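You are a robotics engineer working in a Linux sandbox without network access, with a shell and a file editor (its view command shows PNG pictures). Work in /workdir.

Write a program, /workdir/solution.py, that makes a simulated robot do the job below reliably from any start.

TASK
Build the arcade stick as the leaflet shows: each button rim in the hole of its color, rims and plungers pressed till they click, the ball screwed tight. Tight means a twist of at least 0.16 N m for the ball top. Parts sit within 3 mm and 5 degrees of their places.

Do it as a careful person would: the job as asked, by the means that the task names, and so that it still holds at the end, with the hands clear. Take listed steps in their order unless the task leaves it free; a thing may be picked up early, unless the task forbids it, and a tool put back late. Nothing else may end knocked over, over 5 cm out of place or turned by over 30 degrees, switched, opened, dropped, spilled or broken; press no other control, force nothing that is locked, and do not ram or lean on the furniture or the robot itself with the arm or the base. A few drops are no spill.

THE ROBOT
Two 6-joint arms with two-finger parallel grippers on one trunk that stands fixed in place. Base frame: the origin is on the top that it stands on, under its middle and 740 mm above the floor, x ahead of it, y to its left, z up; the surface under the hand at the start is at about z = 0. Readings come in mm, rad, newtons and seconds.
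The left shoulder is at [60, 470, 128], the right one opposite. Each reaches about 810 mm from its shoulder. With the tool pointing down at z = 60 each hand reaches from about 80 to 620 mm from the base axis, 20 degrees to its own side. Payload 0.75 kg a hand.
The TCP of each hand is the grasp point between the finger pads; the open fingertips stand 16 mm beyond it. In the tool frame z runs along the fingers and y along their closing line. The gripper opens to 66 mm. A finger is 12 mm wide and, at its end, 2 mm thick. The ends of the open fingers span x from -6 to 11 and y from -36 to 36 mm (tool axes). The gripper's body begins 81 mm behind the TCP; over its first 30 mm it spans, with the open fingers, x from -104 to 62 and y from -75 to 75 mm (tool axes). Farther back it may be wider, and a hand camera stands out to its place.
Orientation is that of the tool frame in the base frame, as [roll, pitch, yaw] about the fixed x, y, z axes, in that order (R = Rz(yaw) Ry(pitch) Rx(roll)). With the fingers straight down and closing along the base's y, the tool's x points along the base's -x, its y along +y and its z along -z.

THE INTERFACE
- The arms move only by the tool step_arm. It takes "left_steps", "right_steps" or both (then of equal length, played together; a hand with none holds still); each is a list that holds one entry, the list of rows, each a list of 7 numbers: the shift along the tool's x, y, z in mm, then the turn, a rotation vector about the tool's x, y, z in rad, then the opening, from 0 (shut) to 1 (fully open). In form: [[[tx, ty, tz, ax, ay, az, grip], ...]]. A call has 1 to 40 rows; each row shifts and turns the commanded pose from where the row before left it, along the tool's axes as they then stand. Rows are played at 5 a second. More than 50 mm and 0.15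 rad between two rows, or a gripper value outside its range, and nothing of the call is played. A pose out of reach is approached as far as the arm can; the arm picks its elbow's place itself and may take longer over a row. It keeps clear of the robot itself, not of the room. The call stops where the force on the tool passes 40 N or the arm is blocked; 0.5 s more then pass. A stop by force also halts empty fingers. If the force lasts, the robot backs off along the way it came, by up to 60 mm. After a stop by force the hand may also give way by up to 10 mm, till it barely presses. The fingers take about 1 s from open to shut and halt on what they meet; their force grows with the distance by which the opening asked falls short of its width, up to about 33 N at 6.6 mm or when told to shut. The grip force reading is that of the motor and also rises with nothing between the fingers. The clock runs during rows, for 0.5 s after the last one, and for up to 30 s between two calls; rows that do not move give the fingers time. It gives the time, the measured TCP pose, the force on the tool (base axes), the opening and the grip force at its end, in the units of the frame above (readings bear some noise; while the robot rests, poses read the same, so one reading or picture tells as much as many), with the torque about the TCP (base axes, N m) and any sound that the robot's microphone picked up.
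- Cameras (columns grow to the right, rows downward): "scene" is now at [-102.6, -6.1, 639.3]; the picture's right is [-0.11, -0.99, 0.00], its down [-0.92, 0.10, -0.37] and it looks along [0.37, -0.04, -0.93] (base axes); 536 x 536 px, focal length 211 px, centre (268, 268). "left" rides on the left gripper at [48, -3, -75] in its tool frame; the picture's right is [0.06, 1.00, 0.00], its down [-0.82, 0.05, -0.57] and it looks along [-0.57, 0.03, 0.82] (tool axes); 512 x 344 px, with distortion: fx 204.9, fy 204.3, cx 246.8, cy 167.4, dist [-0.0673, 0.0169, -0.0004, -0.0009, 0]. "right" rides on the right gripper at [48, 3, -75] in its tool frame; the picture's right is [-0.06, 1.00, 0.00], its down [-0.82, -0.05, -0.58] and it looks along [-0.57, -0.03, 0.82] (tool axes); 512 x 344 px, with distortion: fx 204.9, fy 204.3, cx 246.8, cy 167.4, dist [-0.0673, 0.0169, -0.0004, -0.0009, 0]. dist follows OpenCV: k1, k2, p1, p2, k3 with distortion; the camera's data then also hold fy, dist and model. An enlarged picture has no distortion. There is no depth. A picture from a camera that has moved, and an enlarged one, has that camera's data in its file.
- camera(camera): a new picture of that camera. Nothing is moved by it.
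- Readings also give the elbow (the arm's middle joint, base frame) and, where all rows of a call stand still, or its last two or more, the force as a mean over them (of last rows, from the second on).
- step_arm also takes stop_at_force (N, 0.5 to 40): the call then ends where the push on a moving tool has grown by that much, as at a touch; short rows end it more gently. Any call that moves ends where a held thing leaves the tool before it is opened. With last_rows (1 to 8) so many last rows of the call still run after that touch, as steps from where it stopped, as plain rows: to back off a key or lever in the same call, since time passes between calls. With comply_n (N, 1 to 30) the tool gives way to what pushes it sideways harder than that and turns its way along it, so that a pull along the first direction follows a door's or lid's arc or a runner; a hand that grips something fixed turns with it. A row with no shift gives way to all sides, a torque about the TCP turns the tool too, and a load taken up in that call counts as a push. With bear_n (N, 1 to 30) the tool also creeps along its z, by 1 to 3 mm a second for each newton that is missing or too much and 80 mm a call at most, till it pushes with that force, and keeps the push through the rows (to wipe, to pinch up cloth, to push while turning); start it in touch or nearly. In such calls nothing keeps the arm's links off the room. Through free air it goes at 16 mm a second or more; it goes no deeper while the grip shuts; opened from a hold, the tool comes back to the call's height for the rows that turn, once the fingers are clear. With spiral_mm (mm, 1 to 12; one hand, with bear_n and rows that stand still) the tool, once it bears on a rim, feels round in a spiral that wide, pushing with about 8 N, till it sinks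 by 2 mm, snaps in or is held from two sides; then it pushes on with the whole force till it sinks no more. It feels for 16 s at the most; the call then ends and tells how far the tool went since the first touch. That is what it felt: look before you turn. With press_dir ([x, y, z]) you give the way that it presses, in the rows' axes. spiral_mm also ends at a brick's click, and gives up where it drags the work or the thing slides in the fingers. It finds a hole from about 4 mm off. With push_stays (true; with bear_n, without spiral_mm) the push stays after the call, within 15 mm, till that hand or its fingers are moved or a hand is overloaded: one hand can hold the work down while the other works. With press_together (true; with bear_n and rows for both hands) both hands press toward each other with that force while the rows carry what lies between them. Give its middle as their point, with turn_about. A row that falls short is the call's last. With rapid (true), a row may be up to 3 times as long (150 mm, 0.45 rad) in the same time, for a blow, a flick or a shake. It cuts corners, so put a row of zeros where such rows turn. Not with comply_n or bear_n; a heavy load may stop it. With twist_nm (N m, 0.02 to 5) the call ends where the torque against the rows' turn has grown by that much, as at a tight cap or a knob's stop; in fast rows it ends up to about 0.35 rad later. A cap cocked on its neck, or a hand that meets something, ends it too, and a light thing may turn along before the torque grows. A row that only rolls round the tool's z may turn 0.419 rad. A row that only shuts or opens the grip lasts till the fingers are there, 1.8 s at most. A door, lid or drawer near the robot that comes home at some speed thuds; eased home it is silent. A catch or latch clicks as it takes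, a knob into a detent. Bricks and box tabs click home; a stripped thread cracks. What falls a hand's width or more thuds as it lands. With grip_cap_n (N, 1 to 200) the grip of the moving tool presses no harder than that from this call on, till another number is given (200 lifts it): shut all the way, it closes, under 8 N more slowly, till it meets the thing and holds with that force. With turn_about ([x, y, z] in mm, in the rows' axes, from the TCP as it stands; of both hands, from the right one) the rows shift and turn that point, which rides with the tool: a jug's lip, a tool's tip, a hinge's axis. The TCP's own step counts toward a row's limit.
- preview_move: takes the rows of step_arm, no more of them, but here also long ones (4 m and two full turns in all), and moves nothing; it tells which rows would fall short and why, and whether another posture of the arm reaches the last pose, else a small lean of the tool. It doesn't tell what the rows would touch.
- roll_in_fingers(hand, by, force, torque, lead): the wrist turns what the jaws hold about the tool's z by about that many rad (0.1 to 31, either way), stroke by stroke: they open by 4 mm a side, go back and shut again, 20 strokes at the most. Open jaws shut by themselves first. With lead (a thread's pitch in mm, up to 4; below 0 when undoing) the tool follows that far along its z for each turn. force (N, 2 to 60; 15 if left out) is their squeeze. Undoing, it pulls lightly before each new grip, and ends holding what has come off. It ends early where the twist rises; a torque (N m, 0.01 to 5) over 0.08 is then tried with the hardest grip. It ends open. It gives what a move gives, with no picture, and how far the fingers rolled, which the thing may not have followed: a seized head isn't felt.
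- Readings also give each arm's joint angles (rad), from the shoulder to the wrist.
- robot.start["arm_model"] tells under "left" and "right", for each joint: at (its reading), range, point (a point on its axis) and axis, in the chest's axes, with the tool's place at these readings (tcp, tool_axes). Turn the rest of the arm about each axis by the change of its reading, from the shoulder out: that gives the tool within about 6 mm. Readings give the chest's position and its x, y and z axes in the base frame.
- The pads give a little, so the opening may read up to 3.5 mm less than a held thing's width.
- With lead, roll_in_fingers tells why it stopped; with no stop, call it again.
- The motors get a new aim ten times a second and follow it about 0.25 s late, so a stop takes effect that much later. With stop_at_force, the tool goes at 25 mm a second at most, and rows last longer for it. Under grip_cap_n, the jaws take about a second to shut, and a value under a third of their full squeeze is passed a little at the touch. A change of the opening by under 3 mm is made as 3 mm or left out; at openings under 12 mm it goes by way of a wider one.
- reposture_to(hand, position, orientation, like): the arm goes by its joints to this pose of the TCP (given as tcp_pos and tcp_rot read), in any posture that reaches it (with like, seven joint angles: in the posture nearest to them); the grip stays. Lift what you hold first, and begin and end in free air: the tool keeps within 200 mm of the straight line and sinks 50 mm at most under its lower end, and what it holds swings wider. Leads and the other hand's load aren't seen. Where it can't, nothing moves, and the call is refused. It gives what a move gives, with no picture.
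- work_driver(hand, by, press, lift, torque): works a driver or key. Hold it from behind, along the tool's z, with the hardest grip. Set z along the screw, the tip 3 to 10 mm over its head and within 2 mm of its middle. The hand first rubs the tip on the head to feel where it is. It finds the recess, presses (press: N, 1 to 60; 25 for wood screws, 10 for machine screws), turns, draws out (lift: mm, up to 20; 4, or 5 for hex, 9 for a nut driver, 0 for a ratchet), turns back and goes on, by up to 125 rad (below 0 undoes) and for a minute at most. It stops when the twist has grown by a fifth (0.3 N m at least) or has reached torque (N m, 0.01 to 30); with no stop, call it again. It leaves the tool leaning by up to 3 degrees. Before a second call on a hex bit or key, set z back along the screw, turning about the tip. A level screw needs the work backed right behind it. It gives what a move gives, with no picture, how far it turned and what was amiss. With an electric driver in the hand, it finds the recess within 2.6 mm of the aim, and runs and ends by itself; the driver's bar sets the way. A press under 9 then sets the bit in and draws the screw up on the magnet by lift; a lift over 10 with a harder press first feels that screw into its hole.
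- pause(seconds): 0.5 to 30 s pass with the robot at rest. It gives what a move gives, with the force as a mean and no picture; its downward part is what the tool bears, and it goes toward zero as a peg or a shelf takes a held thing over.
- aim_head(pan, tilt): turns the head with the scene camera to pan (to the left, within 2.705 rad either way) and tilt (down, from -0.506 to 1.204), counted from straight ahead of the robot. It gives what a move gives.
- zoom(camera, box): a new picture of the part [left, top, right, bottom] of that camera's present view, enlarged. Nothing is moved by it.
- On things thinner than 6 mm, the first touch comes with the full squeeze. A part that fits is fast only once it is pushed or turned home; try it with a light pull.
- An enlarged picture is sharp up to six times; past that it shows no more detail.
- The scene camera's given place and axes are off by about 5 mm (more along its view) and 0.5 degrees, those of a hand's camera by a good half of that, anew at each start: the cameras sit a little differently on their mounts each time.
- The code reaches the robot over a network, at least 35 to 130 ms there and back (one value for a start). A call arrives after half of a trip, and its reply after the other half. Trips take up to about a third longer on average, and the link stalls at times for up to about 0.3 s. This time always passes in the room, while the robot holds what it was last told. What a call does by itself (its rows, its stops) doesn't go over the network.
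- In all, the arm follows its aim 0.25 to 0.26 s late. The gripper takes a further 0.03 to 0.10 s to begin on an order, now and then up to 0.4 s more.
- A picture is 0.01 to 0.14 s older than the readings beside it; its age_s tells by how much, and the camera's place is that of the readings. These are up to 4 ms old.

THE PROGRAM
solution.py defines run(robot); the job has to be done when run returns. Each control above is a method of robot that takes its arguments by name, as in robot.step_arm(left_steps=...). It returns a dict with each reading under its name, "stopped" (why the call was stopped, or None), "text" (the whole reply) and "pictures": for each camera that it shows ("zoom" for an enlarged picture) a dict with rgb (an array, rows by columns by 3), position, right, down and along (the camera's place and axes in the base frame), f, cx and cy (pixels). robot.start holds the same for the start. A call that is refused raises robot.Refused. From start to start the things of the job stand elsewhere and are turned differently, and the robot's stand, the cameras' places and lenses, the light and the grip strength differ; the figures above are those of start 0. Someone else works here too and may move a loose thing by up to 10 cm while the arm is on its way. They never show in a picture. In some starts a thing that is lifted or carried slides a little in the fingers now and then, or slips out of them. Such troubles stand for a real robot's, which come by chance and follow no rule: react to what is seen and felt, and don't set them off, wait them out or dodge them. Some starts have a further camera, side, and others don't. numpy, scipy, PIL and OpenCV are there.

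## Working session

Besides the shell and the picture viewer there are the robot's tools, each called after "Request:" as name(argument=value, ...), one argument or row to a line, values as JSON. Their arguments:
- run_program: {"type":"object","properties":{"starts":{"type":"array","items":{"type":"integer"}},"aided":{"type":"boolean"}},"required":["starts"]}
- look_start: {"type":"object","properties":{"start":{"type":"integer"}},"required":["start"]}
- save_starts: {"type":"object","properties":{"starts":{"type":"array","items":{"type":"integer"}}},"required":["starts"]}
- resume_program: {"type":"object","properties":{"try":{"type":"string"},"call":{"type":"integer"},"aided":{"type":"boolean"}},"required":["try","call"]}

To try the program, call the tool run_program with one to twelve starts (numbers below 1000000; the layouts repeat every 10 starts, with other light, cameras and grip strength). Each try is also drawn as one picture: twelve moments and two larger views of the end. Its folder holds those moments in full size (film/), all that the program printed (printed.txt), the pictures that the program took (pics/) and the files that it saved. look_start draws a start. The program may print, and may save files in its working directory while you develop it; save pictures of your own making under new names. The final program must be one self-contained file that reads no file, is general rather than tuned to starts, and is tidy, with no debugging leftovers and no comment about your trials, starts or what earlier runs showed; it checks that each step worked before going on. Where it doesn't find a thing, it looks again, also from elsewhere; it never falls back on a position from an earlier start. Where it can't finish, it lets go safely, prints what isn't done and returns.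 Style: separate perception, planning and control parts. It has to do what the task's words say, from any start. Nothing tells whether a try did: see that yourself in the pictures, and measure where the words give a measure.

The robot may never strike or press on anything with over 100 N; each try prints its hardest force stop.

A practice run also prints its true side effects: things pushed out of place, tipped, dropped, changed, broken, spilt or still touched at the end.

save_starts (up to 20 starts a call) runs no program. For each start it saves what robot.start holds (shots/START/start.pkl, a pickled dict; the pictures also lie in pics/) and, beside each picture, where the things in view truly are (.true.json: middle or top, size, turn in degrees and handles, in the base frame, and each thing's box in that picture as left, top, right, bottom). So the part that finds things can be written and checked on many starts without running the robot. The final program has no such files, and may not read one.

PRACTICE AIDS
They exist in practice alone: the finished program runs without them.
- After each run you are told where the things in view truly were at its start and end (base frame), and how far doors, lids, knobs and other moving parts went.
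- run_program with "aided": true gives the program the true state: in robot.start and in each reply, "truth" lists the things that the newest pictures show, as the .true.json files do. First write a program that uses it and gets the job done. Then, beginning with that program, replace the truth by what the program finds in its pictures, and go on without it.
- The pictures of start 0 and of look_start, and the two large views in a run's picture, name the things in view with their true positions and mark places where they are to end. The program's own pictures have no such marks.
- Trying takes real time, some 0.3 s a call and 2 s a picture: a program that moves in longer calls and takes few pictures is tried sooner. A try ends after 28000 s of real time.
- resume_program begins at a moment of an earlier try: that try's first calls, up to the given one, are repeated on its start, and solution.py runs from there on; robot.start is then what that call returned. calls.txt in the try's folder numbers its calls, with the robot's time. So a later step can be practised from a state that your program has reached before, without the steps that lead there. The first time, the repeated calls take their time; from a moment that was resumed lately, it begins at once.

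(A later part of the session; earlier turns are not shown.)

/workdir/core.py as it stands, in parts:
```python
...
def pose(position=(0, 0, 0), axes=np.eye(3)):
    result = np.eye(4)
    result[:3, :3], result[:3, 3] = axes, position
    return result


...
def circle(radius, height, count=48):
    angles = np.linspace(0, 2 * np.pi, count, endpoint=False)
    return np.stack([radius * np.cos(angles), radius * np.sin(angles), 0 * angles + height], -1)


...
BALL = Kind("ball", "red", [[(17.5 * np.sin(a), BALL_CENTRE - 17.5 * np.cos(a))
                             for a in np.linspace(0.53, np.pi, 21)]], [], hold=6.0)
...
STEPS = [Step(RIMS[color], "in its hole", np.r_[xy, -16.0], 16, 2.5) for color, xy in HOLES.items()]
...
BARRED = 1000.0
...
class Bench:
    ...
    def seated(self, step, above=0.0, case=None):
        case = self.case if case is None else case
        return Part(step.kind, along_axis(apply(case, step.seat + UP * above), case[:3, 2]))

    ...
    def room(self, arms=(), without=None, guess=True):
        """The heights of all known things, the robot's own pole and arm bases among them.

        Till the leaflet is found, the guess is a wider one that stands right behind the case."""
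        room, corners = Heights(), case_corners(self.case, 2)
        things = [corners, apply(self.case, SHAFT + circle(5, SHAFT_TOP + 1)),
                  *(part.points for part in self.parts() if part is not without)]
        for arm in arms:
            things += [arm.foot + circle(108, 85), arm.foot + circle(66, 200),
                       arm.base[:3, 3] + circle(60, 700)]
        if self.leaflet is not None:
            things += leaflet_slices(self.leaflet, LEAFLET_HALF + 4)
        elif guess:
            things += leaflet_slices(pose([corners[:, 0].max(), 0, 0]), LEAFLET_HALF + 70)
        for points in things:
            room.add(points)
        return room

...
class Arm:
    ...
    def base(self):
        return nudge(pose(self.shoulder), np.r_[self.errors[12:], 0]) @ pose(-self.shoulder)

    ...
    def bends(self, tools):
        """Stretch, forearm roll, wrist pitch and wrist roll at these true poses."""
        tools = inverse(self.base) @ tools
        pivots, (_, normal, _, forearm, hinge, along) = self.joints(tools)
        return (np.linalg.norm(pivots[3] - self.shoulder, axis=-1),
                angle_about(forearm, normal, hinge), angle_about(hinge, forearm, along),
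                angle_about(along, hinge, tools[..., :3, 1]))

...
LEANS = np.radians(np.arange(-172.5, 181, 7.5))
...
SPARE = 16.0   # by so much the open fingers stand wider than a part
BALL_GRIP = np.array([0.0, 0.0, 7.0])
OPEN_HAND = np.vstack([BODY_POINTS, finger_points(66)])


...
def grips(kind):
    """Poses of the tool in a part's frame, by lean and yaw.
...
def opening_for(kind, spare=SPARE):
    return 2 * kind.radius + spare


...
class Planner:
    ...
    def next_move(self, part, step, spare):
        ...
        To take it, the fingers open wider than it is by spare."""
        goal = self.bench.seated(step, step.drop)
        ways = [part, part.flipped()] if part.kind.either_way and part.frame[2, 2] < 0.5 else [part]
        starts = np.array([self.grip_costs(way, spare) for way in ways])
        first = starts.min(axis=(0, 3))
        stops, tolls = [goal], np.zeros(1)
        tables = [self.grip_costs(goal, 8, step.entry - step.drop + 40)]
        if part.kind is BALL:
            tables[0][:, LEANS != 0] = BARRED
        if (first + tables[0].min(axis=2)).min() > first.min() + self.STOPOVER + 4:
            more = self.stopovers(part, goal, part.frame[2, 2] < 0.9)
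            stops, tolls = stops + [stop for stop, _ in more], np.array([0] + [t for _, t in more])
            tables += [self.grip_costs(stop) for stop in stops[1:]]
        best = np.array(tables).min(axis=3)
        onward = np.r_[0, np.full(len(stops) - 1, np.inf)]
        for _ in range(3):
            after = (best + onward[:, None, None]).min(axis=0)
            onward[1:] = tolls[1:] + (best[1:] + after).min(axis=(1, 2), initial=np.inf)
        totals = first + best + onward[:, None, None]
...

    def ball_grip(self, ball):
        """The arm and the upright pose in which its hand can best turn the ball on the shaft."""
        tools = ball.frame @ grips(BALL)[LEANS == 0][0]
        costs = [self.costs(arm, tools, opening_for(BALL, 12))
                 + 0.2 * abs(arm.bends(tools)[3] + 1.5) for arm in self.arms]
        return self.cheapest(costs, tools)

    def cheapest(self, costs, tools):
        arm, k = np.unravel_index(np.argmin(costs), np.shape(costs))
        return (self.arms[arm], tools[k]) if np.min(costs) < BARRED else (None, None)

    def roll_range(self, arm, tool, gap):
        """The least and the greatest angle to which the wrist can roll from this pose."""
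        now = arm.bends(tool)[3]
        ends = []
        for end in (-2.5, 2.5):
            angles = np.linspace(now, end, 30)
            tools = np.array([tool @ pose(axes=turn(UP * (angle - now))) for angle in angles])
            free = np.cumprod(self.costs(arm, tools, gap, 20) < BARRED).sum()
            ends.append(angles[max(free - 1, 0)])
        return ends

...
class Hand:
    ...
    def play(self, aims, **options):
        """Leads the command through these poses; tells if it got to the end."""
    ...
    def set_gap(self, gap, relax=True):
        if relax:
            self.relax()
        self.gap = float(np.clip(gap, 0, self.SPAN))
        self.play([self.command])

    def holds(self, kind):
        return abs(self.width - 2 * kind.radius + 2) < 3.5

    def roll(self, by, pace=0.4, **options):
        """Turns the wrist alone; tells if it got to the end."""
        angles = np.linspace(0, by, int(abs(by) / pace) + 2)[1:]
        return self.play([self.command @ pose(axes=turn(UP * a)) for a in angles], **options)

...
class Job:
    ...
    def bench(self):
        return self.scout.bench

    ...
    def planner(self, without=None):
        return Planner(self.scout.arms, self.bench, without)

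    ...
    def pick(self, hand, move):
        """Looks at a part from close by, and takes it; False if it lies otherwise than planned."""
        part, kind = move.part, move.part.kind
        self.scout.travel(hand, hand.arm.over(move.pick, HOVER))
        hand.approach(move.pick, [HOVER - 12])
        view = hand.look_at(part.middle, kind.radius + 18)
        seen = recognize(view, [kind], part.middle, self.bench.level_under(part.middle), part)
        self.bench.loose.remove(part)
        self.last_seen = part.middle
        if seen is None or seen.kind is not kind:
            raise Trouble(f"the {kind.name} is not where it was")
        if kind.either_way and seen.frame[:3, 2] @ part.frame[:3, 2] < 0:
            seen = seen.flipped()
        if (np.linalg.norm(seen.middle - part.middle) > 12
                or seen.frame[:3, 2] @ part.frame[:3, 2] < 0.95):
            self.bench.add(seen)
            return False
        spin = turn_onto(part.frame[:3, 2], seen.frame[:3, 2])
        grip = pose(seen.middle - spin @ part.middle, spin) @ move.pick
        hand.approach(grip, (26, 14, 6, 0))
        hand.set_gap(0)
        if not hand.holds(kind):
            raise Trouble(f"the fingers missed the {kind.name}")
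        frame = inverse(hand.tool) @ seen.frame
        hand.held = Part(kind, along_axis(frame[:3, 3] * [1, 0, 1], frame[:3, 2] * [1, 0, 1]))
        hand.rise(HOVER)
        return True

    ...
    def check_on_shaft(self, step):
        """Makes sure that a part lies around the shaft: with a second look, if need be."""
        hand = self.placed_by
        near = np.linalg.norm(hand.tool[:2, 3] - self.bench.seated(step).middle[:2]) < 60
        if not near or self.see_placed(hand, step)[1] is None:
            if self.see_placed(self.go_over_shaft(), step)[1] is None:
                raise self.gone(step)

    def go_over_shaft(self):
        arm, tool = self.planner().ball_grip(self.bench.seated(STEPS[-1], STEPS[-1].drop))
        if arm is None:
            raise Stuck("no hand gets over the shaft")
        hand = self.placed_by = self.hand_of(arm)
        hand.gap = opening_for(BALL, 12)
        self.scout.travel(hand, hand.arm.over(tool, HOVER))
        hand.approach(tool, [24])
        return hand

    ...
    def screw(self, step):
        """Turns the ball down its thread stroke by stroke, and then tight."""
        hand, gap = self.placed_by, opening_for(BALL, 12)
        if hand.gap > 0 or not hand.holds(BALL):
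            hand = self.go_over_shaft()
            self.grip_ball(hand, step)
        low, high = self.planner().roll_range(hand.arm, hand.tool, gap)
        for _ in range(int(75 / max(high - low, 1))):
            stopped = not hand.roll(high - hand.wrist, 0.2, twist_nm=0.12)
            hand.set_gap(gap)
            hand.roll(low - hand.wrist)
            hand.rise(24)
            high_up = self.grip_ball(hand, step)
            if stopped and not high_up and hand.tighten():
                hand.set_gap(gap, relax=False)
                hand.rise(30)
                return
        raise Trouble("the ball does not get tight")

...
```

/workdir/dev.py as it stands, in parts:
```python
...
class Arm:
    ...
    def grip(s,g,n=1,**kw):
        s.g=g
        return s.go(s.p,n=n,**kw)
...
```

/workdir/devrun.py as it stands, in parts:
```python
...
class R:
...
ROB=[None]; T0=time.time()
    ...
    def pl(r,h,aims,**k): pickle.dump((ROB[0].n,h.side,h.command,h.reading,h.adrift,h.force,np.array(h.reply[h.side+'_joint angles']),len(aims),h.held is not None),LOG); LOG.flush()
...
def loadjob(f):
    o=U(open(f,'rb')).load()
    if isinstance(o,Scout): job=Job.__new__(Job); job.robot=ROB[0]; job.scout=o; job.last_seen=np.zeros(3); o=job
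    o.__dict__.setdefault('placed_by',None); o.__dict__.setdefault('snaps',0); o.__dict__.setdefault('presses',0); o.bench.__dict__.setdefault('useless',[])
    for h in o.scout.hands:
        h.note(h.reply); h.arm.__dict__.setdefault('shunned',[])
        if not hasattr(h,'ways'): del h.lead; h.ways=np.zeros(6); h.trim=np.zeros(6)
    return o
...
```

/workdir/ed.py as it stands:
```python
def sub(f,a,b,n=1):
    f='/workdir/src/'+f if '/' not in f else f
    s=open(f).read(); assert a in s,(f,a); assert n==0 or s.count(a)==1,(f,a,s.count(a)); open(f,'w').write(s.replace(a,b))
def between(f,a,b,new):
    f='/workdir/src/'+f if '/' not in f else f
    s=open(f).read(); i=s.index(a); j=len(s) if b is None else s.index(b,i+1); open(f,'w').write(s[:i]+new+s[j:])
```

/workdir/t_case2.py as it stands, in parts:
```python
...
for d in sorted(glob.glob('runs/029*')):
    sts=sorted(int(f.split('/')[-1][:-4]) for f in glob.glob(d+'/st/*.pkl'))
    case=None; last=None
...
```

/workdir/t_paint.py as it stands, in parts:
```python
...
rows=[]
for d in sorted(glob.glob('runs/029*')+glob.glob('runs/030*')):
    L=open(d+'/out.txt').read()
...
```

```bash
cd /workdir && cat src/c_view.py src/d_outline.py src/e_find.py
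```

```text
# ----------------------------------------------------------------------------------------------
# Perception
# ----------------------------------------------------------------------------------------------

class View:
    """A picture, its lens, and the best known pose of its camera."""

    def __init__(self, picture):
        self.rgb = np.asarray(picture["rgb"])[..., :3].astype(np.float32)
        self.size = np.array(self.rgb.shape[1::-1])
        self.focal = np.array([picture["f"], picture.get("fy") or picture["f"]], float)
        self.centre = np.array([picture["cx"], picture["cy"]], float)
        self.lens = np.array(picture["dist"], float) if "dist" in picture else np.zeros(5)
        axes = np.column_stack([picture[k] for k in ("right", "down", "along")])
        self.camera = pose(picture["position"], Rotation.from_matrix(axes).as_matrix())
        self.hidden = np.zeros(self.rgb.shape[:2], np.uint8)
        self.steps = {}

    def edges(self, blur):
        if blur not in self.steps:
            self.steps[blur] = Edges(self, blur)
        return self.steps[blur]

    def silhouette(self, points):
        return cv2.convexHull(self.project(points).astype(np.float32))[:, 0]

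    def mask(self, hull, grow=0):
        """The pixels in a convex outline, made wider by so many."""
        mask = np.zeros_like(self.hidden)
        corners = np.round(np.clip(hull, -3e4, 3e4) - 0.5).astype(np.int32)
        cv2.fillConvexPoly(mask, corners, 1)
        return cv2.polylines(mask, [corners], True, 1, 2 * int(grow) + 1)

    def project(self, points):
        """Pixels of the points; those behind or far beside the camera land off the picture."""
        local = apply(inverse(self.camera), points)
        xy = local[..., :2] / np.maximum(local[..., 2:], 1e-3)
        x, y = np.moveaxis(np.clip(xy, -2.5, 2.5), -1, 0)
        k1, k2, p1, p2 = self.lens[:4]
        rr = x * x + y * y
        grow = 1 + k1 * rr + k2 * rr * rr
        xy = np.stack([x * grow + 2 * p1 * x * y + p2 * (rr + 2 * x * x),
                       y * grow + p1 * (rr + 2 * y * y) + 2 * p2 * x * y], -1)
        return self.centre + self.focal * xy

    def rays(self, pixels):
        """Directions in the world in which the pixels look."""
        xy = (np.asarray(pixels, float).reshape(-1, 1, 2) - self.centre) / self.focal
        xy = cv2.undistortPointsIter(xy, np.eye(3), self.lens, None, None, (3, 20, 1e-7))[:, 0]
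        return np.column_stack([xy, np.ones(len(xy))]) @ self.camera[:3, :3].T

    def on_level(self, pixels, height):
        rays = self.rays(pixels)
        return self.camera[:3, 3] + rays * ((height - self.camera[2, 3]) / rays[:, 2:])

    def shows(self, pixels, border=1):
        return np.all((pixels > border) & (pixels < self.size - border), axis=-1)

    def sees(self, pixels):
        """Which pixels lie in the picture and off the fingers."""
        cols, rows = np.moveaxis(np.clip(pixels, 0, self.size - 1).astype(int), -1, 0)
        return self.shows(pixels) & (self.hidden[rows, cols] == 0)

    def sample(self, pixels, image=None):
        grid = (pixels - 0.5).astype(np.float32)
        return cv2.remap(self.rgb if image is None else image, grid, None, cv2.INTER_LINEAR,
                         borderMode=cv2.BORDER_REPLICATE)

    def scale(self, point):
        """Pixels to the mm at a point."""
        return self.focal[0] / max(apply(inverse(self.camera), point)[2], 1.0)


def box_around(view, points):
    """The part of the view that shows these points: of its shape, and a sixth of it at least."""
    if points is None:
        return [0, 0, *view.size.tolist()]
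    pixels = np.clip(view.project(points), 0, view.size)
    low, high = pixels.min(axis=0), pixels.max(axis=0)
    size = view.size * np.clip(np.max((high - low) / view.size), 1 / 6, 1)
    corner = np.clip((low + high - size) / 2, 0, view.size - size)
    return np.round(np.r_[corner, corner + size]).astype(int).tolist()


def hue_sat_val(rgb):
    return cv2.split(cv2.cvtColor(rgb.astype(np.float32) / 255, cv2.COLOR_RGB2HSV))


def ramp(x, low, high):
    return np.clip((x - low) / (high - low), 0, 1)


def hue_gap(hue, other):
    return np.abs((hue - other + 180) % 360 - 180)


def ring_kernel(inner, outer):
    span = np.arange(-int(outer) - 1, int(outer) + 2)
    radius = np.hypot(*np.meshgrid(span, span))
    kernel = ramp(radius, inner - 0.5, inner + 0.5) * ramp(radius, outer + 0.5, outer - 0.5)
    return (kernel / kernel.sum()).astype(np.float32)


def search_case(view, middle, reach, yaws):
    """Coarse pose of the case from its colored rings, and how many rings speak for it."""
    cell, pad = 2.0, 75
    count = int(reach / cell) + pad
    xs, ys = np.meshgrid(*[middle[i] + cell * np.arange(-count, count + 1) for i in (0, 1)])
    pixels = view.project(np.stack([xs, ys, np.full_like(xs, CASE_TOP)], -1))
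    hue, sat, val = hue_sat_val(view.sample(pixels) * view.shows(pixels)[..., None])
    votes = {}
    for name in HOLES:
        member = ramp(hue_gap(hue, TINTS[name][0]), 30, 12)
        member *= ramp(sat, 0.1, 0.3) * ramp(val, 0.15, 0.35)
        radius = 19 if name in SMALL else 22
        ring = cv2.filter2D(member, -1, ring_kernel((radius - 6) / cell, (radius - 1) / cell))
        around = cv2.filter2D(member, -1, ring_kernel((radius + 1) / cell, (radius + 6) / cell))
        votes[name] = np.maximum(ring - around, 0)
    best, side = (-1.0, None), 2 * (count - pad) + 1
    for yaw in yaws:
        axes, total = turn(UP * yaw), 0
        for name, xy in HOLES.items():
            col, row = pad + np.round(axes[:2, :2] @ xy / cell).astype(int)
            total = total + votes[name][row:row + side, col:col + side]
        row, col = np.unravel_index(np.argmax(total), total.shape)
        if total[row, col] > best[0]:
            at = row + pad, col + pad
            best = float(total[row, col]), pose([xs[at], ys[at], CASE_TOP], axes)
    return best[1], best[0]


def peak_of(scores):
    """For each row, the place of its highest score, to a fraction of a step."""
    rows = np.arange(len(scores))
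    at = np.clip(np.argmax(scores, axis=1), 1, scores.shape[1] - 2)
    before, top, after = (scores[rows, at + k] for k in (-1, 0, 1))
    inside = (top >= before) & (top >= after)
    bend = np.minimum(before - 2 * top + after, -1e-9)
    return at + np.clip(0.5 * (before - after) / bend, -0.5, 0.5), np.where(inside, top, -np.inf)


INSIDE = np.array([1.0, 1.5, 2.0])   # this far inside a circle's line, its color is looked at


def trace_circles(view, case, slack):
    """Pixels on the printed white circles near where they should be, with each one's circle."""
    step = 0.1
    white = view.rgb.min(axis=2)
    found, owners = [], []
    for middle, radius, width, color in CIRCLES:
        spokes = circle(1, 0, int(radius * 2.5))
        flank = int((width / 2 + 1.3) / step)
        reach = int(slack / step) + flank + 8
        offsets = step * np.arange(-reach, reach + 1)
        origin = np.r_[middle, 0]
        pixels = view.project(apply(case, origin + spokes[:, None] * (radius + offsets)[:, None]))
        seen = view.shows(pixels).all(axis=1)
        if seen.sum() < 5:
            continue
        profile = view.sample(pixels[seen], white)
        line = cv2.blur(profile, (int(width / step) | 1, 1))[:, flank + 8:-flank - 8]
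        ground = cv2.blur(profile, (11, 1))
        sides = np.maximum(ground[:, 8:-2 * flank - 8], ground[:, 2 * flank + 8:-8])
        at, _ = peak_of(line)
        index = np.arange(len(at)), np.round(at).astype(int)
        good = (line - sides)[index] > np.maximum(10, 0.15 * line[index])
        good &= (at > 1) & (at < line.shape[1] - 2)
        radii = radius + offsets[flank + 8] + step * at[:, None] - [0, *(width / 2 + INSIDE)]
        pixels = view.project(apply(case, origin + spokes[seen, None] * radii[..., None]))
        hue = hue_sat_val(view.sample(pixels[:, 1:]).mean(axis=1, keepdims=True))[0][:, 0]
        good &= hue_gap(hue, TINTS[color][0]) < 30
        found.append(pixels[good, 0])
        owners.append(np.tile(np.r_[middle, radius], (good.sum(), 1)))
    if not found:
        return np.zeros((0, 2)), np.zeros((0, 3))
    return np.concatenate(found), np.concatenate(owners)


def count_in_sight(view, case):
    """How many points trace_circles would find if only the fingers were in the way."""
    return sum(view.sees(view.project(apply(case, np.r_[xy, 0] + circle(r, 0, int(r * 2.5))))).sum()
               for xy, r, _, _ in CIRCLES)


def circle_misses(camera, rays, owners):
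    """How far off their circles these rays of a camera meet the top, in the case's frame."""
    along = rays @ camera[:3, :3].T
    hits = camera[:2, 3] - along[:, :2] * (camera[2, 3] / along[:, 2:])
    return np.linalg.norm(hits - owners[:, :2], axis=1) - owners[:, 2]


def fit_case(view, guess, spread, slacks):
    """The case's pose as the view sees it, and the number of points that lie on its circles.

    Spread tells by how much the guess is likely to be shifted and turned about the camera."""
    eye, spread = view.camera[:3, 3], np.array(spread)
    case, change, fitting = guess, np.zeros(6), 0
    grain = max(0.06, 0.15 / view.scale(guess[:3, 3]))

    def moved(change):
        return pose(eye + change[:3], turn(change[3:])) @ pose(-eye) @ guess

    for slack in slacks:
        pixels, owners = trace_circles(view, case, slack)
        if len(pixels) < 18:
            return guess, 0
        rays = view.rays(pixels) @ view.camera[:3, :3]

        def misses(change):
            return circle_misses(inverse(moved(change)) @ view.camera, rays, owners)

        soft = max(slack / 5, 1.5 * grain)
        change = robust_fit(misses, change, spread, soft, 3 * grain)
        case = moved(change)
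        fitting = int(np.sum(np.abs(misses(change)) < 3.5 * grain))
    return case, fitting


def robust_fit(misses, start, spread, soft, noise, rounds=6):
    """Least squares that heeds misses beyond soft ever less; spread is a prior around zero."""
    x = np.array(start, float)
    for _ in range(rounds):
        now = misses(x)
        slopes = np.column_stack([(misses(x + 1e-3 * step) - now) / 1e-3
                                  for step in np.diag(spread)])
        weighted = slopes.T / (1 + (now / soft) ** 2) / noise ** 2
        x -= spread * np.linalg.solve(weighted @ slopes + np.eye(len(x)),
                                      weighted @ now + x / spread)
    return x


def hull_of(view, frame, piece):
    """Corners of a convex piece's silhouette: in the part's frame, and in pixels."""
    points = np.concatenate([circle(r, h) for r, h in piece])
    pixels = view.project(apply(frame, points))
    order = cv2.convexHull(pixels.astype(np.float32), returnPoints=False)[:, 0]
    return points[order], pixels[order]


def within(hull, pixels, margin=0.0):
    contour = hull.astype(np.float32)
    return np.array([cv2.pointPolygonTest(contour, (float(u), float(v)), True) > margin
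                     for u, v in pixels], bool)


def along_loop(points, pixels, count):
    """Evenly spaced points on a closed line, with the line's normals in the picture."""
    points, pixels = np.vstack([points, points[:1]]), np.vstack([pixels, pixels[:1]])
    sides = np.diff(pixels, axis=0)
    lengths = np.maximum(np.linalg.norm(sides, axis=1), 1e-9)
    run = np.r_[0, np.cumsum(lengths)]
    stations = (np.arange(count) + 0.5) * run[-1] / count
    side = np.searchsorted(run, stations) - 1
    share = ((stations - run[side]) / lengths[side])[:, None]
    return (points[side] * (1 - share) + points[side + 1] * share,
            sides[side][:, ::-1] * [1, -1] / lengths[side, None])


def outline(view, kind, frame):
    """Points of the part (in its own frame) on the edges that the view should show; normals."""
    hulls = [hull_of(view, frame, piece) for piece in kind.pieces]
    points, normals = [], []
    for k, (corners, pixels) in enumerate(hulls):
        spots, sides = along_loop(corners, pixels, 72)
        keep = np.ones(len(spots), bool)
        for _, other in hulls[:k] + hulls[k + 1:]:
            keep &= ~within(other, view.project(apply(frame, spots)))
        points.append(spots[keep])
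        normals.append(sides[keep])
    eye = apply(inverse(frame), view.camera[:3, 3])
    for radius, height, face in kind.creases:
        ring = circle(radius, height)
        spots, sides = along_loop(ring, view.project(apply(frame, ring)), 36)
        facing = np.column_stack([face[0] * spots[:, :2] / radius, np.full(len(spots), face[1])])
        sight = eye - spots
        keep = np.sum(facing * sight, axis=1) > 0.2 * np.linalg.norm(sight, axis=1)
        points.append(spots[keep])
        normals.append(sides[keep])
    points, normals = np.concatenate(points), np.concatenate(normals)
    keep = view.sees(view.project(apply(frame, points)))
    return points[keep], normals[keep]


OFFSETS = np.arange(-70, 71) * 0.05


class Edges:
    """The color steps in a view."""

    def __init__(self, view, blur):
        self.view = view
        smooth = cv2.GaussianBlur(16 * np.sqrt(view.rgb + 8), (0, 0), blur)
        self.du = cv2.Sobel(smooth, cv2.CV_32F, 1, 0) * (blur / 8)
        self.dv = cv2.Sobel(smooth, cv2.CV_32F, 0, 1) * (blur / 8)

    def strength(self, pixels, normals):
        """How strongly the color steps across, and not along, a line with these normals."""
        du, dv = self.view.sample(pixels, self.du), self.view.sample(pixels, self.dv)
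        nu, nv = normals[:, 0, None, None], normals[:, 1, None, None]
        step = np.linalg.norm(du * nu + dv * nv, axis=-1)
        step -= np.linalg.norm(du * nv - dv * nu, axis=-1)
        return np.maximum(step, 0) * self.view.shows(pixels)

    def best_shift(self, pixels, normals, reach):
        """The shift in the picture that lays most of these edge points on edges."""
        span = np.linspace(-reach, reach, 2 * int(min(reach, 22)) + 1)
        shifts = np.stack(np.meshgrid(span, span), -1).reshape(-1, 2)
        steps = self.strength(pixels[:, None] + shifts, normals)
        score = np.mean(steps / (steps + 4), axis=0)
        score *= 1 - 0.1 * np.sum(shifts ** 2, axis=1) / reach ** 2
        return shifts[np.argmax(score)]

    def crossings(self, pixels, normals, scale):
        """For each point, how clear an edge (0 to 1) crosses its normal at each of the OFFSETS."""
        lines = pixels[:, None] + normals[:, None] * scale * OFFSETS[:, None]
        steps = self.strength(lines, normals)
        return (steps >= maximum_filter1d(steps, 5)) * ramp(steps, 0.5, 1.5) * steps / (steps + 1.5)


def edge_slopes(view, frame, points, normals, freedom):
    """How many mm each row of freedom moves each edge point along its normal."""
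    pixels = view.project(apply(frame, points))
    moves = [view.project(apply(nudge(frame, 1e-3 * row), points)) - pixels for row in freedom]
    return np.sum(np.array(moves) * normals, axis=2).T / (1e-3 * view.scale(frame[:3, 3]))


def best_match(crossings, slopes, start, widths):
    """The change of the pose that lays most edge points on edges, and the share that it lays.

    Many changes are tried, ever closer around the best so far, with ever less tolerance."""
    dice, best = np.random.default_rng(0), start[None]
    step = OFFSETS[1] - OFFSETS[0]
    for width in widths:
        tolerance = max(0.6 * width, 0.3)
        bump = -(np.arange(-tolerance, tolerance + 0.01, step) / tolerance) ** 2
        table = grey_dilation(crossings, structure=bump[None])
        stiffness = slopes.T @ slopes * len(start) / (len(slopes) * width ** 2) + np.eye(len(start))
        tries = dice.multivariate_normal(0 * start, np.linalg.inv(stiffness), 900)
        tries = np.vstack([best, best[dice.integers(len(best), size=len(tries))] + tries])
        at = np.round(((tries - start) @ slopes.T - OFFSETS[0]) / step).astype(int)
        hits = table[np.arange(len(table)), np.clip(at, 0, len(OFFSETS) - 1)]
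        order = np.argsort(0.004 * np.sum(tries ** 2, axis=1) - hits.mean(axis=1))
        best = tries[order[:20]]
    return best.mean(axis=0), float(np.mean(hits[order[0]] > 0.15))


def fit_part(view, part, freedom, reach):
    """Moves a part till its edges lie on those in the view.

    Each row of freedom is a likely change of its pose; reach is how far off it may be, in mm.
    Gives the moved part and the share of its edge points that found their edge."""
    change, share, scale = np.zeros(len(freedom)), 0.0, view.scale(part.middle)
    for widths in (None, (1.3, 0.8, 0.5, 0.3), (0.8, 0.45, 0.25, 0.12, 0.06)):
        frame = nudge(part.frame, change @ freedom)
        points, normals = outline(view, part.kind, frame)
        if len(points) < 15:
            return part, 0.0
        pixels = view.project(apply(frame, points))
        slopes = edge_slopes(view, frame, points, normals, freedom)
        if widths:
            crossings = view.edges(1).crossings(pixels, normals, scale)
            change, share = best_match(crossings, slopes, change, widths)
        else:
            rough = view.edges(max(1, round(reach * scale / 22)))
            shifts = normals @ rough.best_shift(pixels, normals, reach * scale) / scale
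            change = np.linalg.solve(slopes.T @ slopes + 8 * np.eye(len(change)), slopes.T @ shifts)
    return Part(part.kind, nudge(part.frame, change @ freedom)), share


LABELS = [*TINTS, "table", "black", "hidden"]
# The inside of a rim may look red or black, so those colors come last.
SEARCH_ORDER = [*(color for color in TINTS if color != "red"), "red", "black"]


def chroma(hue, sat):
    return sat * np.exp(1j * np.radians(hue))


@lru_cache(2)
def palette(view):
    """The table's color and brightness in a view, and the hue and saturation of the kit's colors.

    Yellow and orange lie so near to the table's color that they are reckoned from it."""
    hue, sat, val = hue_sat_val(view.rgb)
    wood = (view.hidden == 0) & (val > 0.25) & (hue_gap(hue, 35) < 12) & (abs(sat - 0.54) < 0.26)
    hue, sat, val = ([np.median(channel[wood]) for channel in (hue, sat, val)]
                     if wood.mean() > 0.1 else (35, 0.57, 0.65))
    return chroma(hue, sat), val, {**TINTS, "yellow": (hue + 13, 0.85), "orange": (hue - 8, 0.9)}


@lru_cache(2)
def label_pixels(view):
    """For each pixel, which of the LABELS it looks like.  Shade deepens the table's color."""
    hue, sat, val = hue_sat_val(cv2.GaussianBlur(view.rgb, (0, 0), 0.7))
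    tint, (table, light, tints) = chroma(hue, sat), palette(view)
    shaded = table * (1 + 0.7 * ramp(val / light, 1, 0.4))
    misses = [abs(tint - chroma(*own)) for own in tints.values()]
    labels = np.argmin([*misses, np.minimum(abs(tint - table), abs(tint - shaded))], axis=0)
    grey = labels == LABELS.index("white")
    labels[val < np.where(grey, 0.5, 0.3) * light] = LABELS.index("black")
    labels[view.hidden > 0] = LABELS.index("hidden")
    return labels


def painted(view, *names):
    """The pixels that have one of these labels."""
    return np.isin(label_pixels(view), [LABELS.index(name) for name in names])


def disk(radius):
    return cv2.getStructuringElement(cv2.MORPH_ELLIPSE, (2 * max(round(radius), 1) + 1,) * 2)


def centre_of(hull):
    moments = cv2.moments(hull)
    return np.array([moments["m10"], moments["m01"]]) / max(moments["m00"], 1e-9)


def patches(view, color, scale):
    """Convex outlines of the patches of one color, at about so many pixels to the mm."""
    mask = painted(view, color).astype(np.uint8)
    mask = cv2.morphologyEx(mask, cv2.MORPH_OPEN, disk(0.6 * scale))
    if color == "black":   # with the grey band of a plunger, and its glints
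        grey = painted(view, "white").astype(np.uint8)
        _, pieces, sizes, _ = cv2.connectedComponentsWithStats(grey)
        small = sizes[:, cv2.CC_STAT_AREA] < (12 * scale) ** 2
        mask |= cv2.dilate(mask, disk(4.5 * scale)) & grey & small[pieces]
    mask = cv2.morphologyEx(mask, cv2.MORPH_CLOSE, disk(3 * scale))
    contours, _ = cv2.findContours(mask, cv2.RETR_EXTERNAL, cv2.CHAIN_APPROX_SIMPLE)
    hulls = [cv2.convexHull(contour)[:, 0].astype(np.float32) + 0.5 for contour in contours]
    return [hull for hull in hulls if cv2.contourArea(hull) > (7 * scale) ** 2]


def overlap(hull, other):
    common = cv2.intersectConvexConvex(hull, other)[0]
    return common / (cv2.contourArea(hull) + cv2.contourArea(other) - common)


def stances(kind, level):
    """The ways in which a part may rest on a level: upright first, then the others."""
    axes = [UP]
    if kind not in (COVER, BALL):
        slope = 0.23 if kind in RIMS.values() else 0.0
        axes += [heading(yaw) + UP * slope for yaw in np.arange(16) * np.pi / 8]
        axes += [] if kind.either_way else [-UP]
    frames = [along_axis(np.zeros(3), axis) for axis in axes]
    return [Part(kind, pose(UP * (level - apply(frame, kind.points)[:, 2].min())) @ frame)
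            for frame in frames]


def freedom_of(part, shifts, turns, pivot):
    """Changes of a part's pose: these shifts, and these turns about the pivot."""
    arm = part.frame[:3, 3] - pivot
    return np.array([*(np.r_[shift, 0, 0, 0] for shift in shifts),
                     *(np.r_[np.cross(spin, arm), spin] for spin in turns)])


def freedom_at_rest(part, shift):
    """The likely changes of the pose of a part that rests on something."""
    axis = part.frame[:3, 2]
    rise = 12.0 if part.kind is COVER else 2.5
    turns = [0.2 * UP, 0.05 * across(axis)[0]] if abs(axis[2]) < 0.95 else []
    return freedom_of(part, np.diag([shift, shift, rise]), turns, part.middle)


def band_contrast(view, part):
    """How much more clearly a plunger's grey band shows at its foot than at its top."""
    eye = apply(inverse(part.frame), view.camera[:3, 3])
    ring = circle(part.kind.radius, 0)
    ring = ring[unit(ring) @ unit(eye - part.kind.middle) > 0.25]
    if len(ring) < 5:
        return 0.0
    band, top = part.kind.band, part.kind.height
    heights = np.array([band, band + 4.5, top - band - 4.5, top - band])
    pixels = view.project(apply(part.frame, ring + heights[:, None, None] * UP))
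    shades = np.log(view.sample(pixels)[..., 2] + 20)
    sign = 1 if part.kind is BLACK else -1
    return sign * float(np.median(shades[0] - shades[1]) - np.median(shades[3] - shades[2]))


def right_way_up(view, part):
    """The part, turned end for end where its band or its sameness asks for that."""
    rise = part.frame[2, 2]
    if part.kind.either_way:
        return part.flipped() if rise < -0.5 else part
    if part.kind.band and band_contrast(view, part) + 0.12 * rise < 0:
        return part.flipped()
    return part


def covered_by(view, part):
    return (view.mask(view.silhouette(part.points)) > 0) & (view.hidden == 0)


def true_color(view, part):
    """A rim, as the one of its size whose hue it has."""
    if part.kind not in RIMS.values():
        return part
    hue, sat, val = (channel[covered_by(view, part)] for channel in hue_sat_val(view.rgb))
    mean = np.degrees(np.angle(np.sum(chroma(hue, sat) * val ** 2)))
    alike = [kind for kind in RIMS.values() if kind.radius == part.kind.radius]
    tints = palette(view)[2]
    return Part(min(alike, key=lambda kind: hue_gap(mean, tints[kind.color][0])), part.frame)


def looks_odd(view, part):
    """Whether a black part shows much bright color, or a ball is dark in its middle like a rim."""
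    if part.kind.color == "black":
        inside = covered_by(view, part)
        bright = hue_sat_val(view.rgb)[2] > 0.55 * palette(view)[1]
        return np.sum(inside & bright & ~painted(view, "white")) > 0.27 * np.sum(inside)
    pixel, scale = view.project(part.middle), view.scale(part.middle)
    rings = pixel + scale * np.array([circle(r, 0)[:, :2] for r in (3, 6, 14, 15.5)])
    shades = view.sample(rings).max(axis=2)
    return part.kind is BALL and np.median(shades[:2]) < 0.7 * np.median(shades[2:])


def identify(view, hull, kinds, level):
    """The part that explains a patch best, and a score of up to 1."""
    guesses = []
    for kind in kinds:
        for part in stances(kind, level):
            shift = view.on_level(centre_of(hull), part.middle[2])[0] - part.middle
            guess = Part(kind, pose(shift) @ part.frame)
            guesses.append((overlap(view.silhouette(guess.points), hull), guess))
    results, best = [(None, 0.0)], max(match for match, _ in guesses)
    for match, guess in guesses:
        rise = guess.frame[2, 2]
        if match > 0.3 and (match > 0.75 * best or abs(rise) > 0.95):
            part, share = fit_part(view, guess, freedom_at_rest(guess, 5), 7)
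            match = overlap(view.silhouette(part.points), hull)
            floating = not -7 < part.middle[2] - guess.middle[2] < (20 if part.kind is COVER else 7)
            odd = floating or looks_odd(view, part)
            score = 0.65 * share + 0.3 * match + 0.05 * (rise > 0.95) - 0.3 * odd
            results.append((true_color(view, right_way_up(view, part)), score))
    return max(results, key=lambda result: result[1])


def recognize(view, kinds, point, level, hunch=None):
    """The part of one of these kinds, all of one color, that lies at the point; or None.

    A hunch is a part that is likely to be there, such as an upright rim: its edges alone can
    bear it out."""
    scale, pixel = view.scale(point), tuple(view.project(point).tolist())
    hulls = patches(view, kinds[0].color, scale)
    hulls = [hull for hull in hulls if cv2.pointPolygonTest(hull, pixel, True) > -10 * scale]
    part, score = None, 0.0
    if hulls:
        part, score = identify(view, max(hulls, key=cv2.contourArea), kinds, level)
    if hunch is None and kinds[0] in RIMS.values():
        hunch = Part(kinds[0], pose([*point[:2], level]))
    if hunch:
        hunch, share = fit_part(view, hunch, freedom_at_rest(hunch, 5), 11)
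        if share > max(score + 0.05, 0.85):
            return true_color(view, right_way_up(view, hunch))
    return part if score > 0.66 else None
```

```bash
cd /workdir && cat > e1.py <<'E'
from ed import *
sub('f_bench.py','''            things += [arm.foot + circle(108, 85), arm.foot + circle(66, 200),
                       arm.base[:3, 3] + circle(60, 700)]
''','''            things += [arm.foot + circle(108, 85), arm.foot + circle(66, 200),
                       arm.base[:3, 3] + circle(54, 80), arm.base[:3, 3] + circle(26, 700)]
''')
sub('m_plan.py','''            tables[0][:, LEANS != 0] = BARRED
''','''            tables[0][:, LEANS != 0] = BARRED
            tables[0] += self.cramp(goal)[:, None]
''')
between('m_plan.py','    def ball_grip(self, ball):','    def cheapest','''    def cramp(self, ball):
        """By arm and yaw of an upright grip of the ball: a cost for how little it can roll."""
        tools = ball.frame @ grips(BALL)[LEANS == 0][0]
        arcs = np.ptp([[self.roll_range(arm, tool) for tool in tools] for arm in self.arms], axis=2)
        return 20 / (arcs + 0.1) - 3.9

    def ball_grip(self, ball):
        """The arm and the upright pose in which its hand can best turn the ball on the shaft."""
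        tools = ball.frame @ grips(BALL)[LEANS == 0][0]
        costs = [self.costs(arm, tools, BALL_GAP) + 0.2 * abs(arm.bends(tools)[3] + 1.5)
                 for arm in self.arms]
        return self.cheapest(costs + self.cramp(ball), tools)

''')
sub('m_plan.py','''    def roll_range(self, arm, tool, gap):
        """The least and the greatest angle to which the wrist can roll from this pose."""''','''    def roll_range(self, arm, tool):
        """The least and the greatest angle to which the wrist can roll from a grip of the ball."""''')
sub('m_plan.py','self.costs(arm, tools, gap, 20) < BARRED','self.costs(arm, tools, BALL_GAP, 20) < BARRED')
sub('m_plan.py','''BALL_GRIP = np.array([0.0, 0.0, 7.0])
''','''BALL_GRIP = np.array([0.0, 0.0, 7.0])
BALL_GAP = 2 * BALL.radius + 12
''')
sub('r_job.py','hand.gap = opening_for(BALL, 12)','hand.gap = BALL_GAP')
sub('r_job.py','hand, gap = self.placed_by, opening_for(BALL, 12)','hand = self.placed_by')
sub('r_job.py','roll_range(hand.arm, hand.tool, gap)','roll_range(hand.arm, hand.tool)')
sub('r_job.py','''            hand.set_gap(gap)
            hand.roll(low''','''            hand.set_gap(BALL_GAP)
            hand.roll(low''')
sub('r_job.py','hand.set_gap(gap, relax=False)','hand.set_gap(BALL_GAP, relax=False)')
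sub('r_job.py','''        hand.set_gap(0)
        if not hand.holds(kind):
''','''        if not hand.grip(kind):
''')
sub('r_job.py','''        hand.set_gap(0)
        if not hand.holds(BALL):
''','''        if not hand.grip(BALL):
''')
sub('p_hand.py','''    def roll(self, by''','''    def grip(self, kind):
        """Shuts the fingers, with more time if they need it; tells if they hold such a part."""
        self.set_gap(0)
        if not self.holds(kind):
            self.play([self.command] * 4)
        return self.holds(kind)

    def roll(self, by''')
E
python3 e1.py && ./build.sh && cat > t_r4.py <<'E'
from devrun import *
import core,glob
class Fake: start=None; Refused=Exception
ROB[0]=Fake()
for d in sorted(glob.glob('runs/030*')+glob.glob('runs/029*')):
    f=sorted(glob.glob(d+'/st/*.pkl'),key=lambda f:int(f.split('/')[-1][:-4]))[-1]
    job=loadjob(f); pl=job.planner(); ball=job.bench.seated(STEPS[-1],STEPS[-1].drop)
    t=time.time(); arm,tool=pl.ball_grip(ball)
    print(d,ball.middle,job.scout.arms.index(arm),np.round(pl.roll_range(arm,tool),1),round(arm.bends(tool)[3],1),pl.cramp(ball).min(axis=1),round(time.time()-t,2))
E
python3 t_r4.py
```

```text
runs/029_start103 [151.3 -28.7 107.6] 1 [-1.2  2.5] -0.2 [1.  1.3] 0.54
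runs/029_start104 [239.9  46.2 107.6] 0 [-2.5  2.5] -1.4 [0. 0.] 0.52
runs/029_start105 [324.8 129.2 107.6] 0 [-2.5  2.5] -1.4 [  0.  196.1] 0.36
runs/029_start106 [242.4  -5.8 107.6] 1 [-2.5  2.5] -1.4 [0. 0.] 0.54
runs/029_start107 [275.7  89.6 107.6] 0 [-2.5  2.5] -1.6 [  0.  196.1] 0.34
runs/029_start108 [ 328.9 -100.5  107.6] 1 [-2.5  2.5] -1.4 [196.1   0. ] 0.33
runs/029_start109 [277.  103.  107.6] 0 [-2.5  2.5] -1.5 [  0.  196.1] 0.35
runs/029_start110 [186.5  33.  107.6] 0 [-2.5  2.5] -1.6 [0. 0.] 0.51
runs/029_start111 [342.8 104.7 107.6] 0 [-2.5  2.5] -1.4 [  0.  196.1] 0.33
runs/029_start112 [283.6 102.6 107.6] 0 [-2.5  2.5] -1.6 [  0.  196.1] 0.34
runs/030_start113 [142.   36.4 107.6] 0 [-2.5  1.2] -1.4 [1.4 0.7] 0.5
runs/030_start114 [239.3  39.9 107.6] 0 [-2.5  2.5] -1.4 [0. 0.] 0.49
runs/030_start115 [296.7  86.7 107.6] 0 [-2.5  2.5] -1.5 [  0.  196.1] 0.34
runs/030_start116 [227.5 -16.2 107.6] 1 [-2.5  2.5] -1.4 [0. 0.] 0.48
runs/030_start117 [277.1 104.1 107.6] 0 [-2.5  2.5] -1.6 [  0.  196.1] 0.34
runs/030_start118 [ 322.5 -160.9  107.6] 1 [-2.5  2.5] -1.5 [196.1   0. ] 0.34
runs/030_start119 [282.   95.7 107.6] 0 [-2.5  2.5] -1.5 [  0.  196.1] 0.33
runs/030_start120 [176.8  35.4 107.6] 0 [-2.5  2.5] -1.6 [0. 0.] 0.51
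runs/030_start121 [342.4 101.  107.6] 0 [-2.5  2.5] -1.4 [  0.  196.1] 0.35
runs/030_start122 [273.7 110.7 107.6] 0 [-2.5  2.5] -1.6 [  0.  196.1] 0.35
```

```bash
cd /workdir && cat tile.py zz.py | head -40; ls runs/030_start114/st runs/030_start114 | head -60; ls runs/030_start114/pics | wc -l; grep -n "SAVED" runs/030_start114/out.txt | head -30
```

```text
import sys,cv2,numpy as np,glob
# usage: tile.py out cols scale files...
out=sys.argv[1]; cols=int(sys.argv[2]); sc=float(sys.argv[3]); fs=[f for f in sys.argv[4:] if not f.endswith((".pkl",".json")) and __import__("os").path.exists(f)]
ims=[]
for f in fs:
    im=cv2.imread(f); im=cv2.resize(im,None,fx=sc,fy=sc,interpolation=cv2.INTER_AREA if sc<1 else cv2.INTER_CUBIC)
    cv2.putText(im,f.split('/')[-1][:-4],(3,14),0,0.45,(0,255,0),1); ims.append(im)
h=max(i.shape[0] for i in ims); w=max(i.shape[1] for i in ims)
rows=(len(ims)+cols-1)//cols
M=np.zeros((rows*h,cols*w,3),np.uint8)
for k,i in enumerate(ims): M[k//cols*h:k//cols*h+i.shape[0],k%cols*w:k%cols*w+i.shape[1]]=i
cv2.imwrite(out,M)
import sys,glob,re,cv2,numpy as np
ims=[]
for arg in sys.argv[1:]:
    r,a,b=arg.split(':'); d=glob.glob(f'runs/{r}*')[0]
    fs=sorted(glob.glob(d+'/pics/*_zoom.png'),key=lambda f:int(re.search(r'(\d+)_zoom',f).group(1)))
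    z=[(int(c[0]),float(c[1])) for c in (l.split() for l in open(d+'/calls.txt')) if c[3]=='zoom']
    for f,(n,t) in zip(fs,z):
        if int(a)<=n<=int(b):
            im=cv2.resize(cv2.imread(f),(375,253)); cv2.putText(im,f'{d[-3:]} {n} {t:.0f}s',(5,20),0,0.6,(255,255,255),2); ims.append(im)
while len(ims)%4: ims.append(0*ims[0])
cv2.imwrite('a.png',np.vstack([np.hstack(ims[i:i+4]) for i in range(0,len(ims),4)]))
runs/030_start114:
calls.txt
film
film.png
map.png
out.txt
pics
plays.pkl
printed.txt
solution.py
st
v

runs/030_start114/st:
1121.pkl
135.pkl
151.pkl
220.pkl
268.pkl
330.pkl
373.pkl
416.pkl
462.pkl
511.pkl
556.pkl
620.pkl
682.pkl
722.pkl
765.pkl
805.pkl
842.pkl
882.pkl
926.pkl
959.pkl
993.pkl
408
74:SAVED survey at call 135
94:SAVED trouble at call 151
165:SAVED teal rim in its hole at call 220
220:SAVED pink rim in its hole at call 268
291:SAVED green rim in its hole at call 330
341:SAVED yellow rim in its hole at call 373
391:SAVED red rim in its hole at call 416
443:SAVED purple rim in its hole at call 462
498:SAVED orange rim in its hole at call 511
550:SAVED blue rim in its hole at call 556
623:SAVED black plunger in the teal rim at call 620
694:SAVED black plunger in the pink rim at call 682
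741:SAVED white plunger in the green rim at call 722
791:SAVED white plunger in the yellow rim at call 765
838:SAVED white plunger in the red rim at call 805
882:SAVED white plunger in the purple rim at call 842
929:SAVED white plunger in the orange rim at call 882
980:SAVED white plunger in the blue rim at call 926
1021:SAVED dust cover on the shaft at call 959
1063:SAVED sleeve on the shaft at call 993
1197:SAVED ball on the shaft at call 1121
1199:SAVED trouble at call 1121
```

```bash
cd /workdir && python3 zz.py 030_start114:10:24 030_start114:590:612 030_start114:1000:1030; python3 -c "
import cv2; print(cv2.imread('a.png').shape)"
```

```text
(1012, 1500, 3)
```

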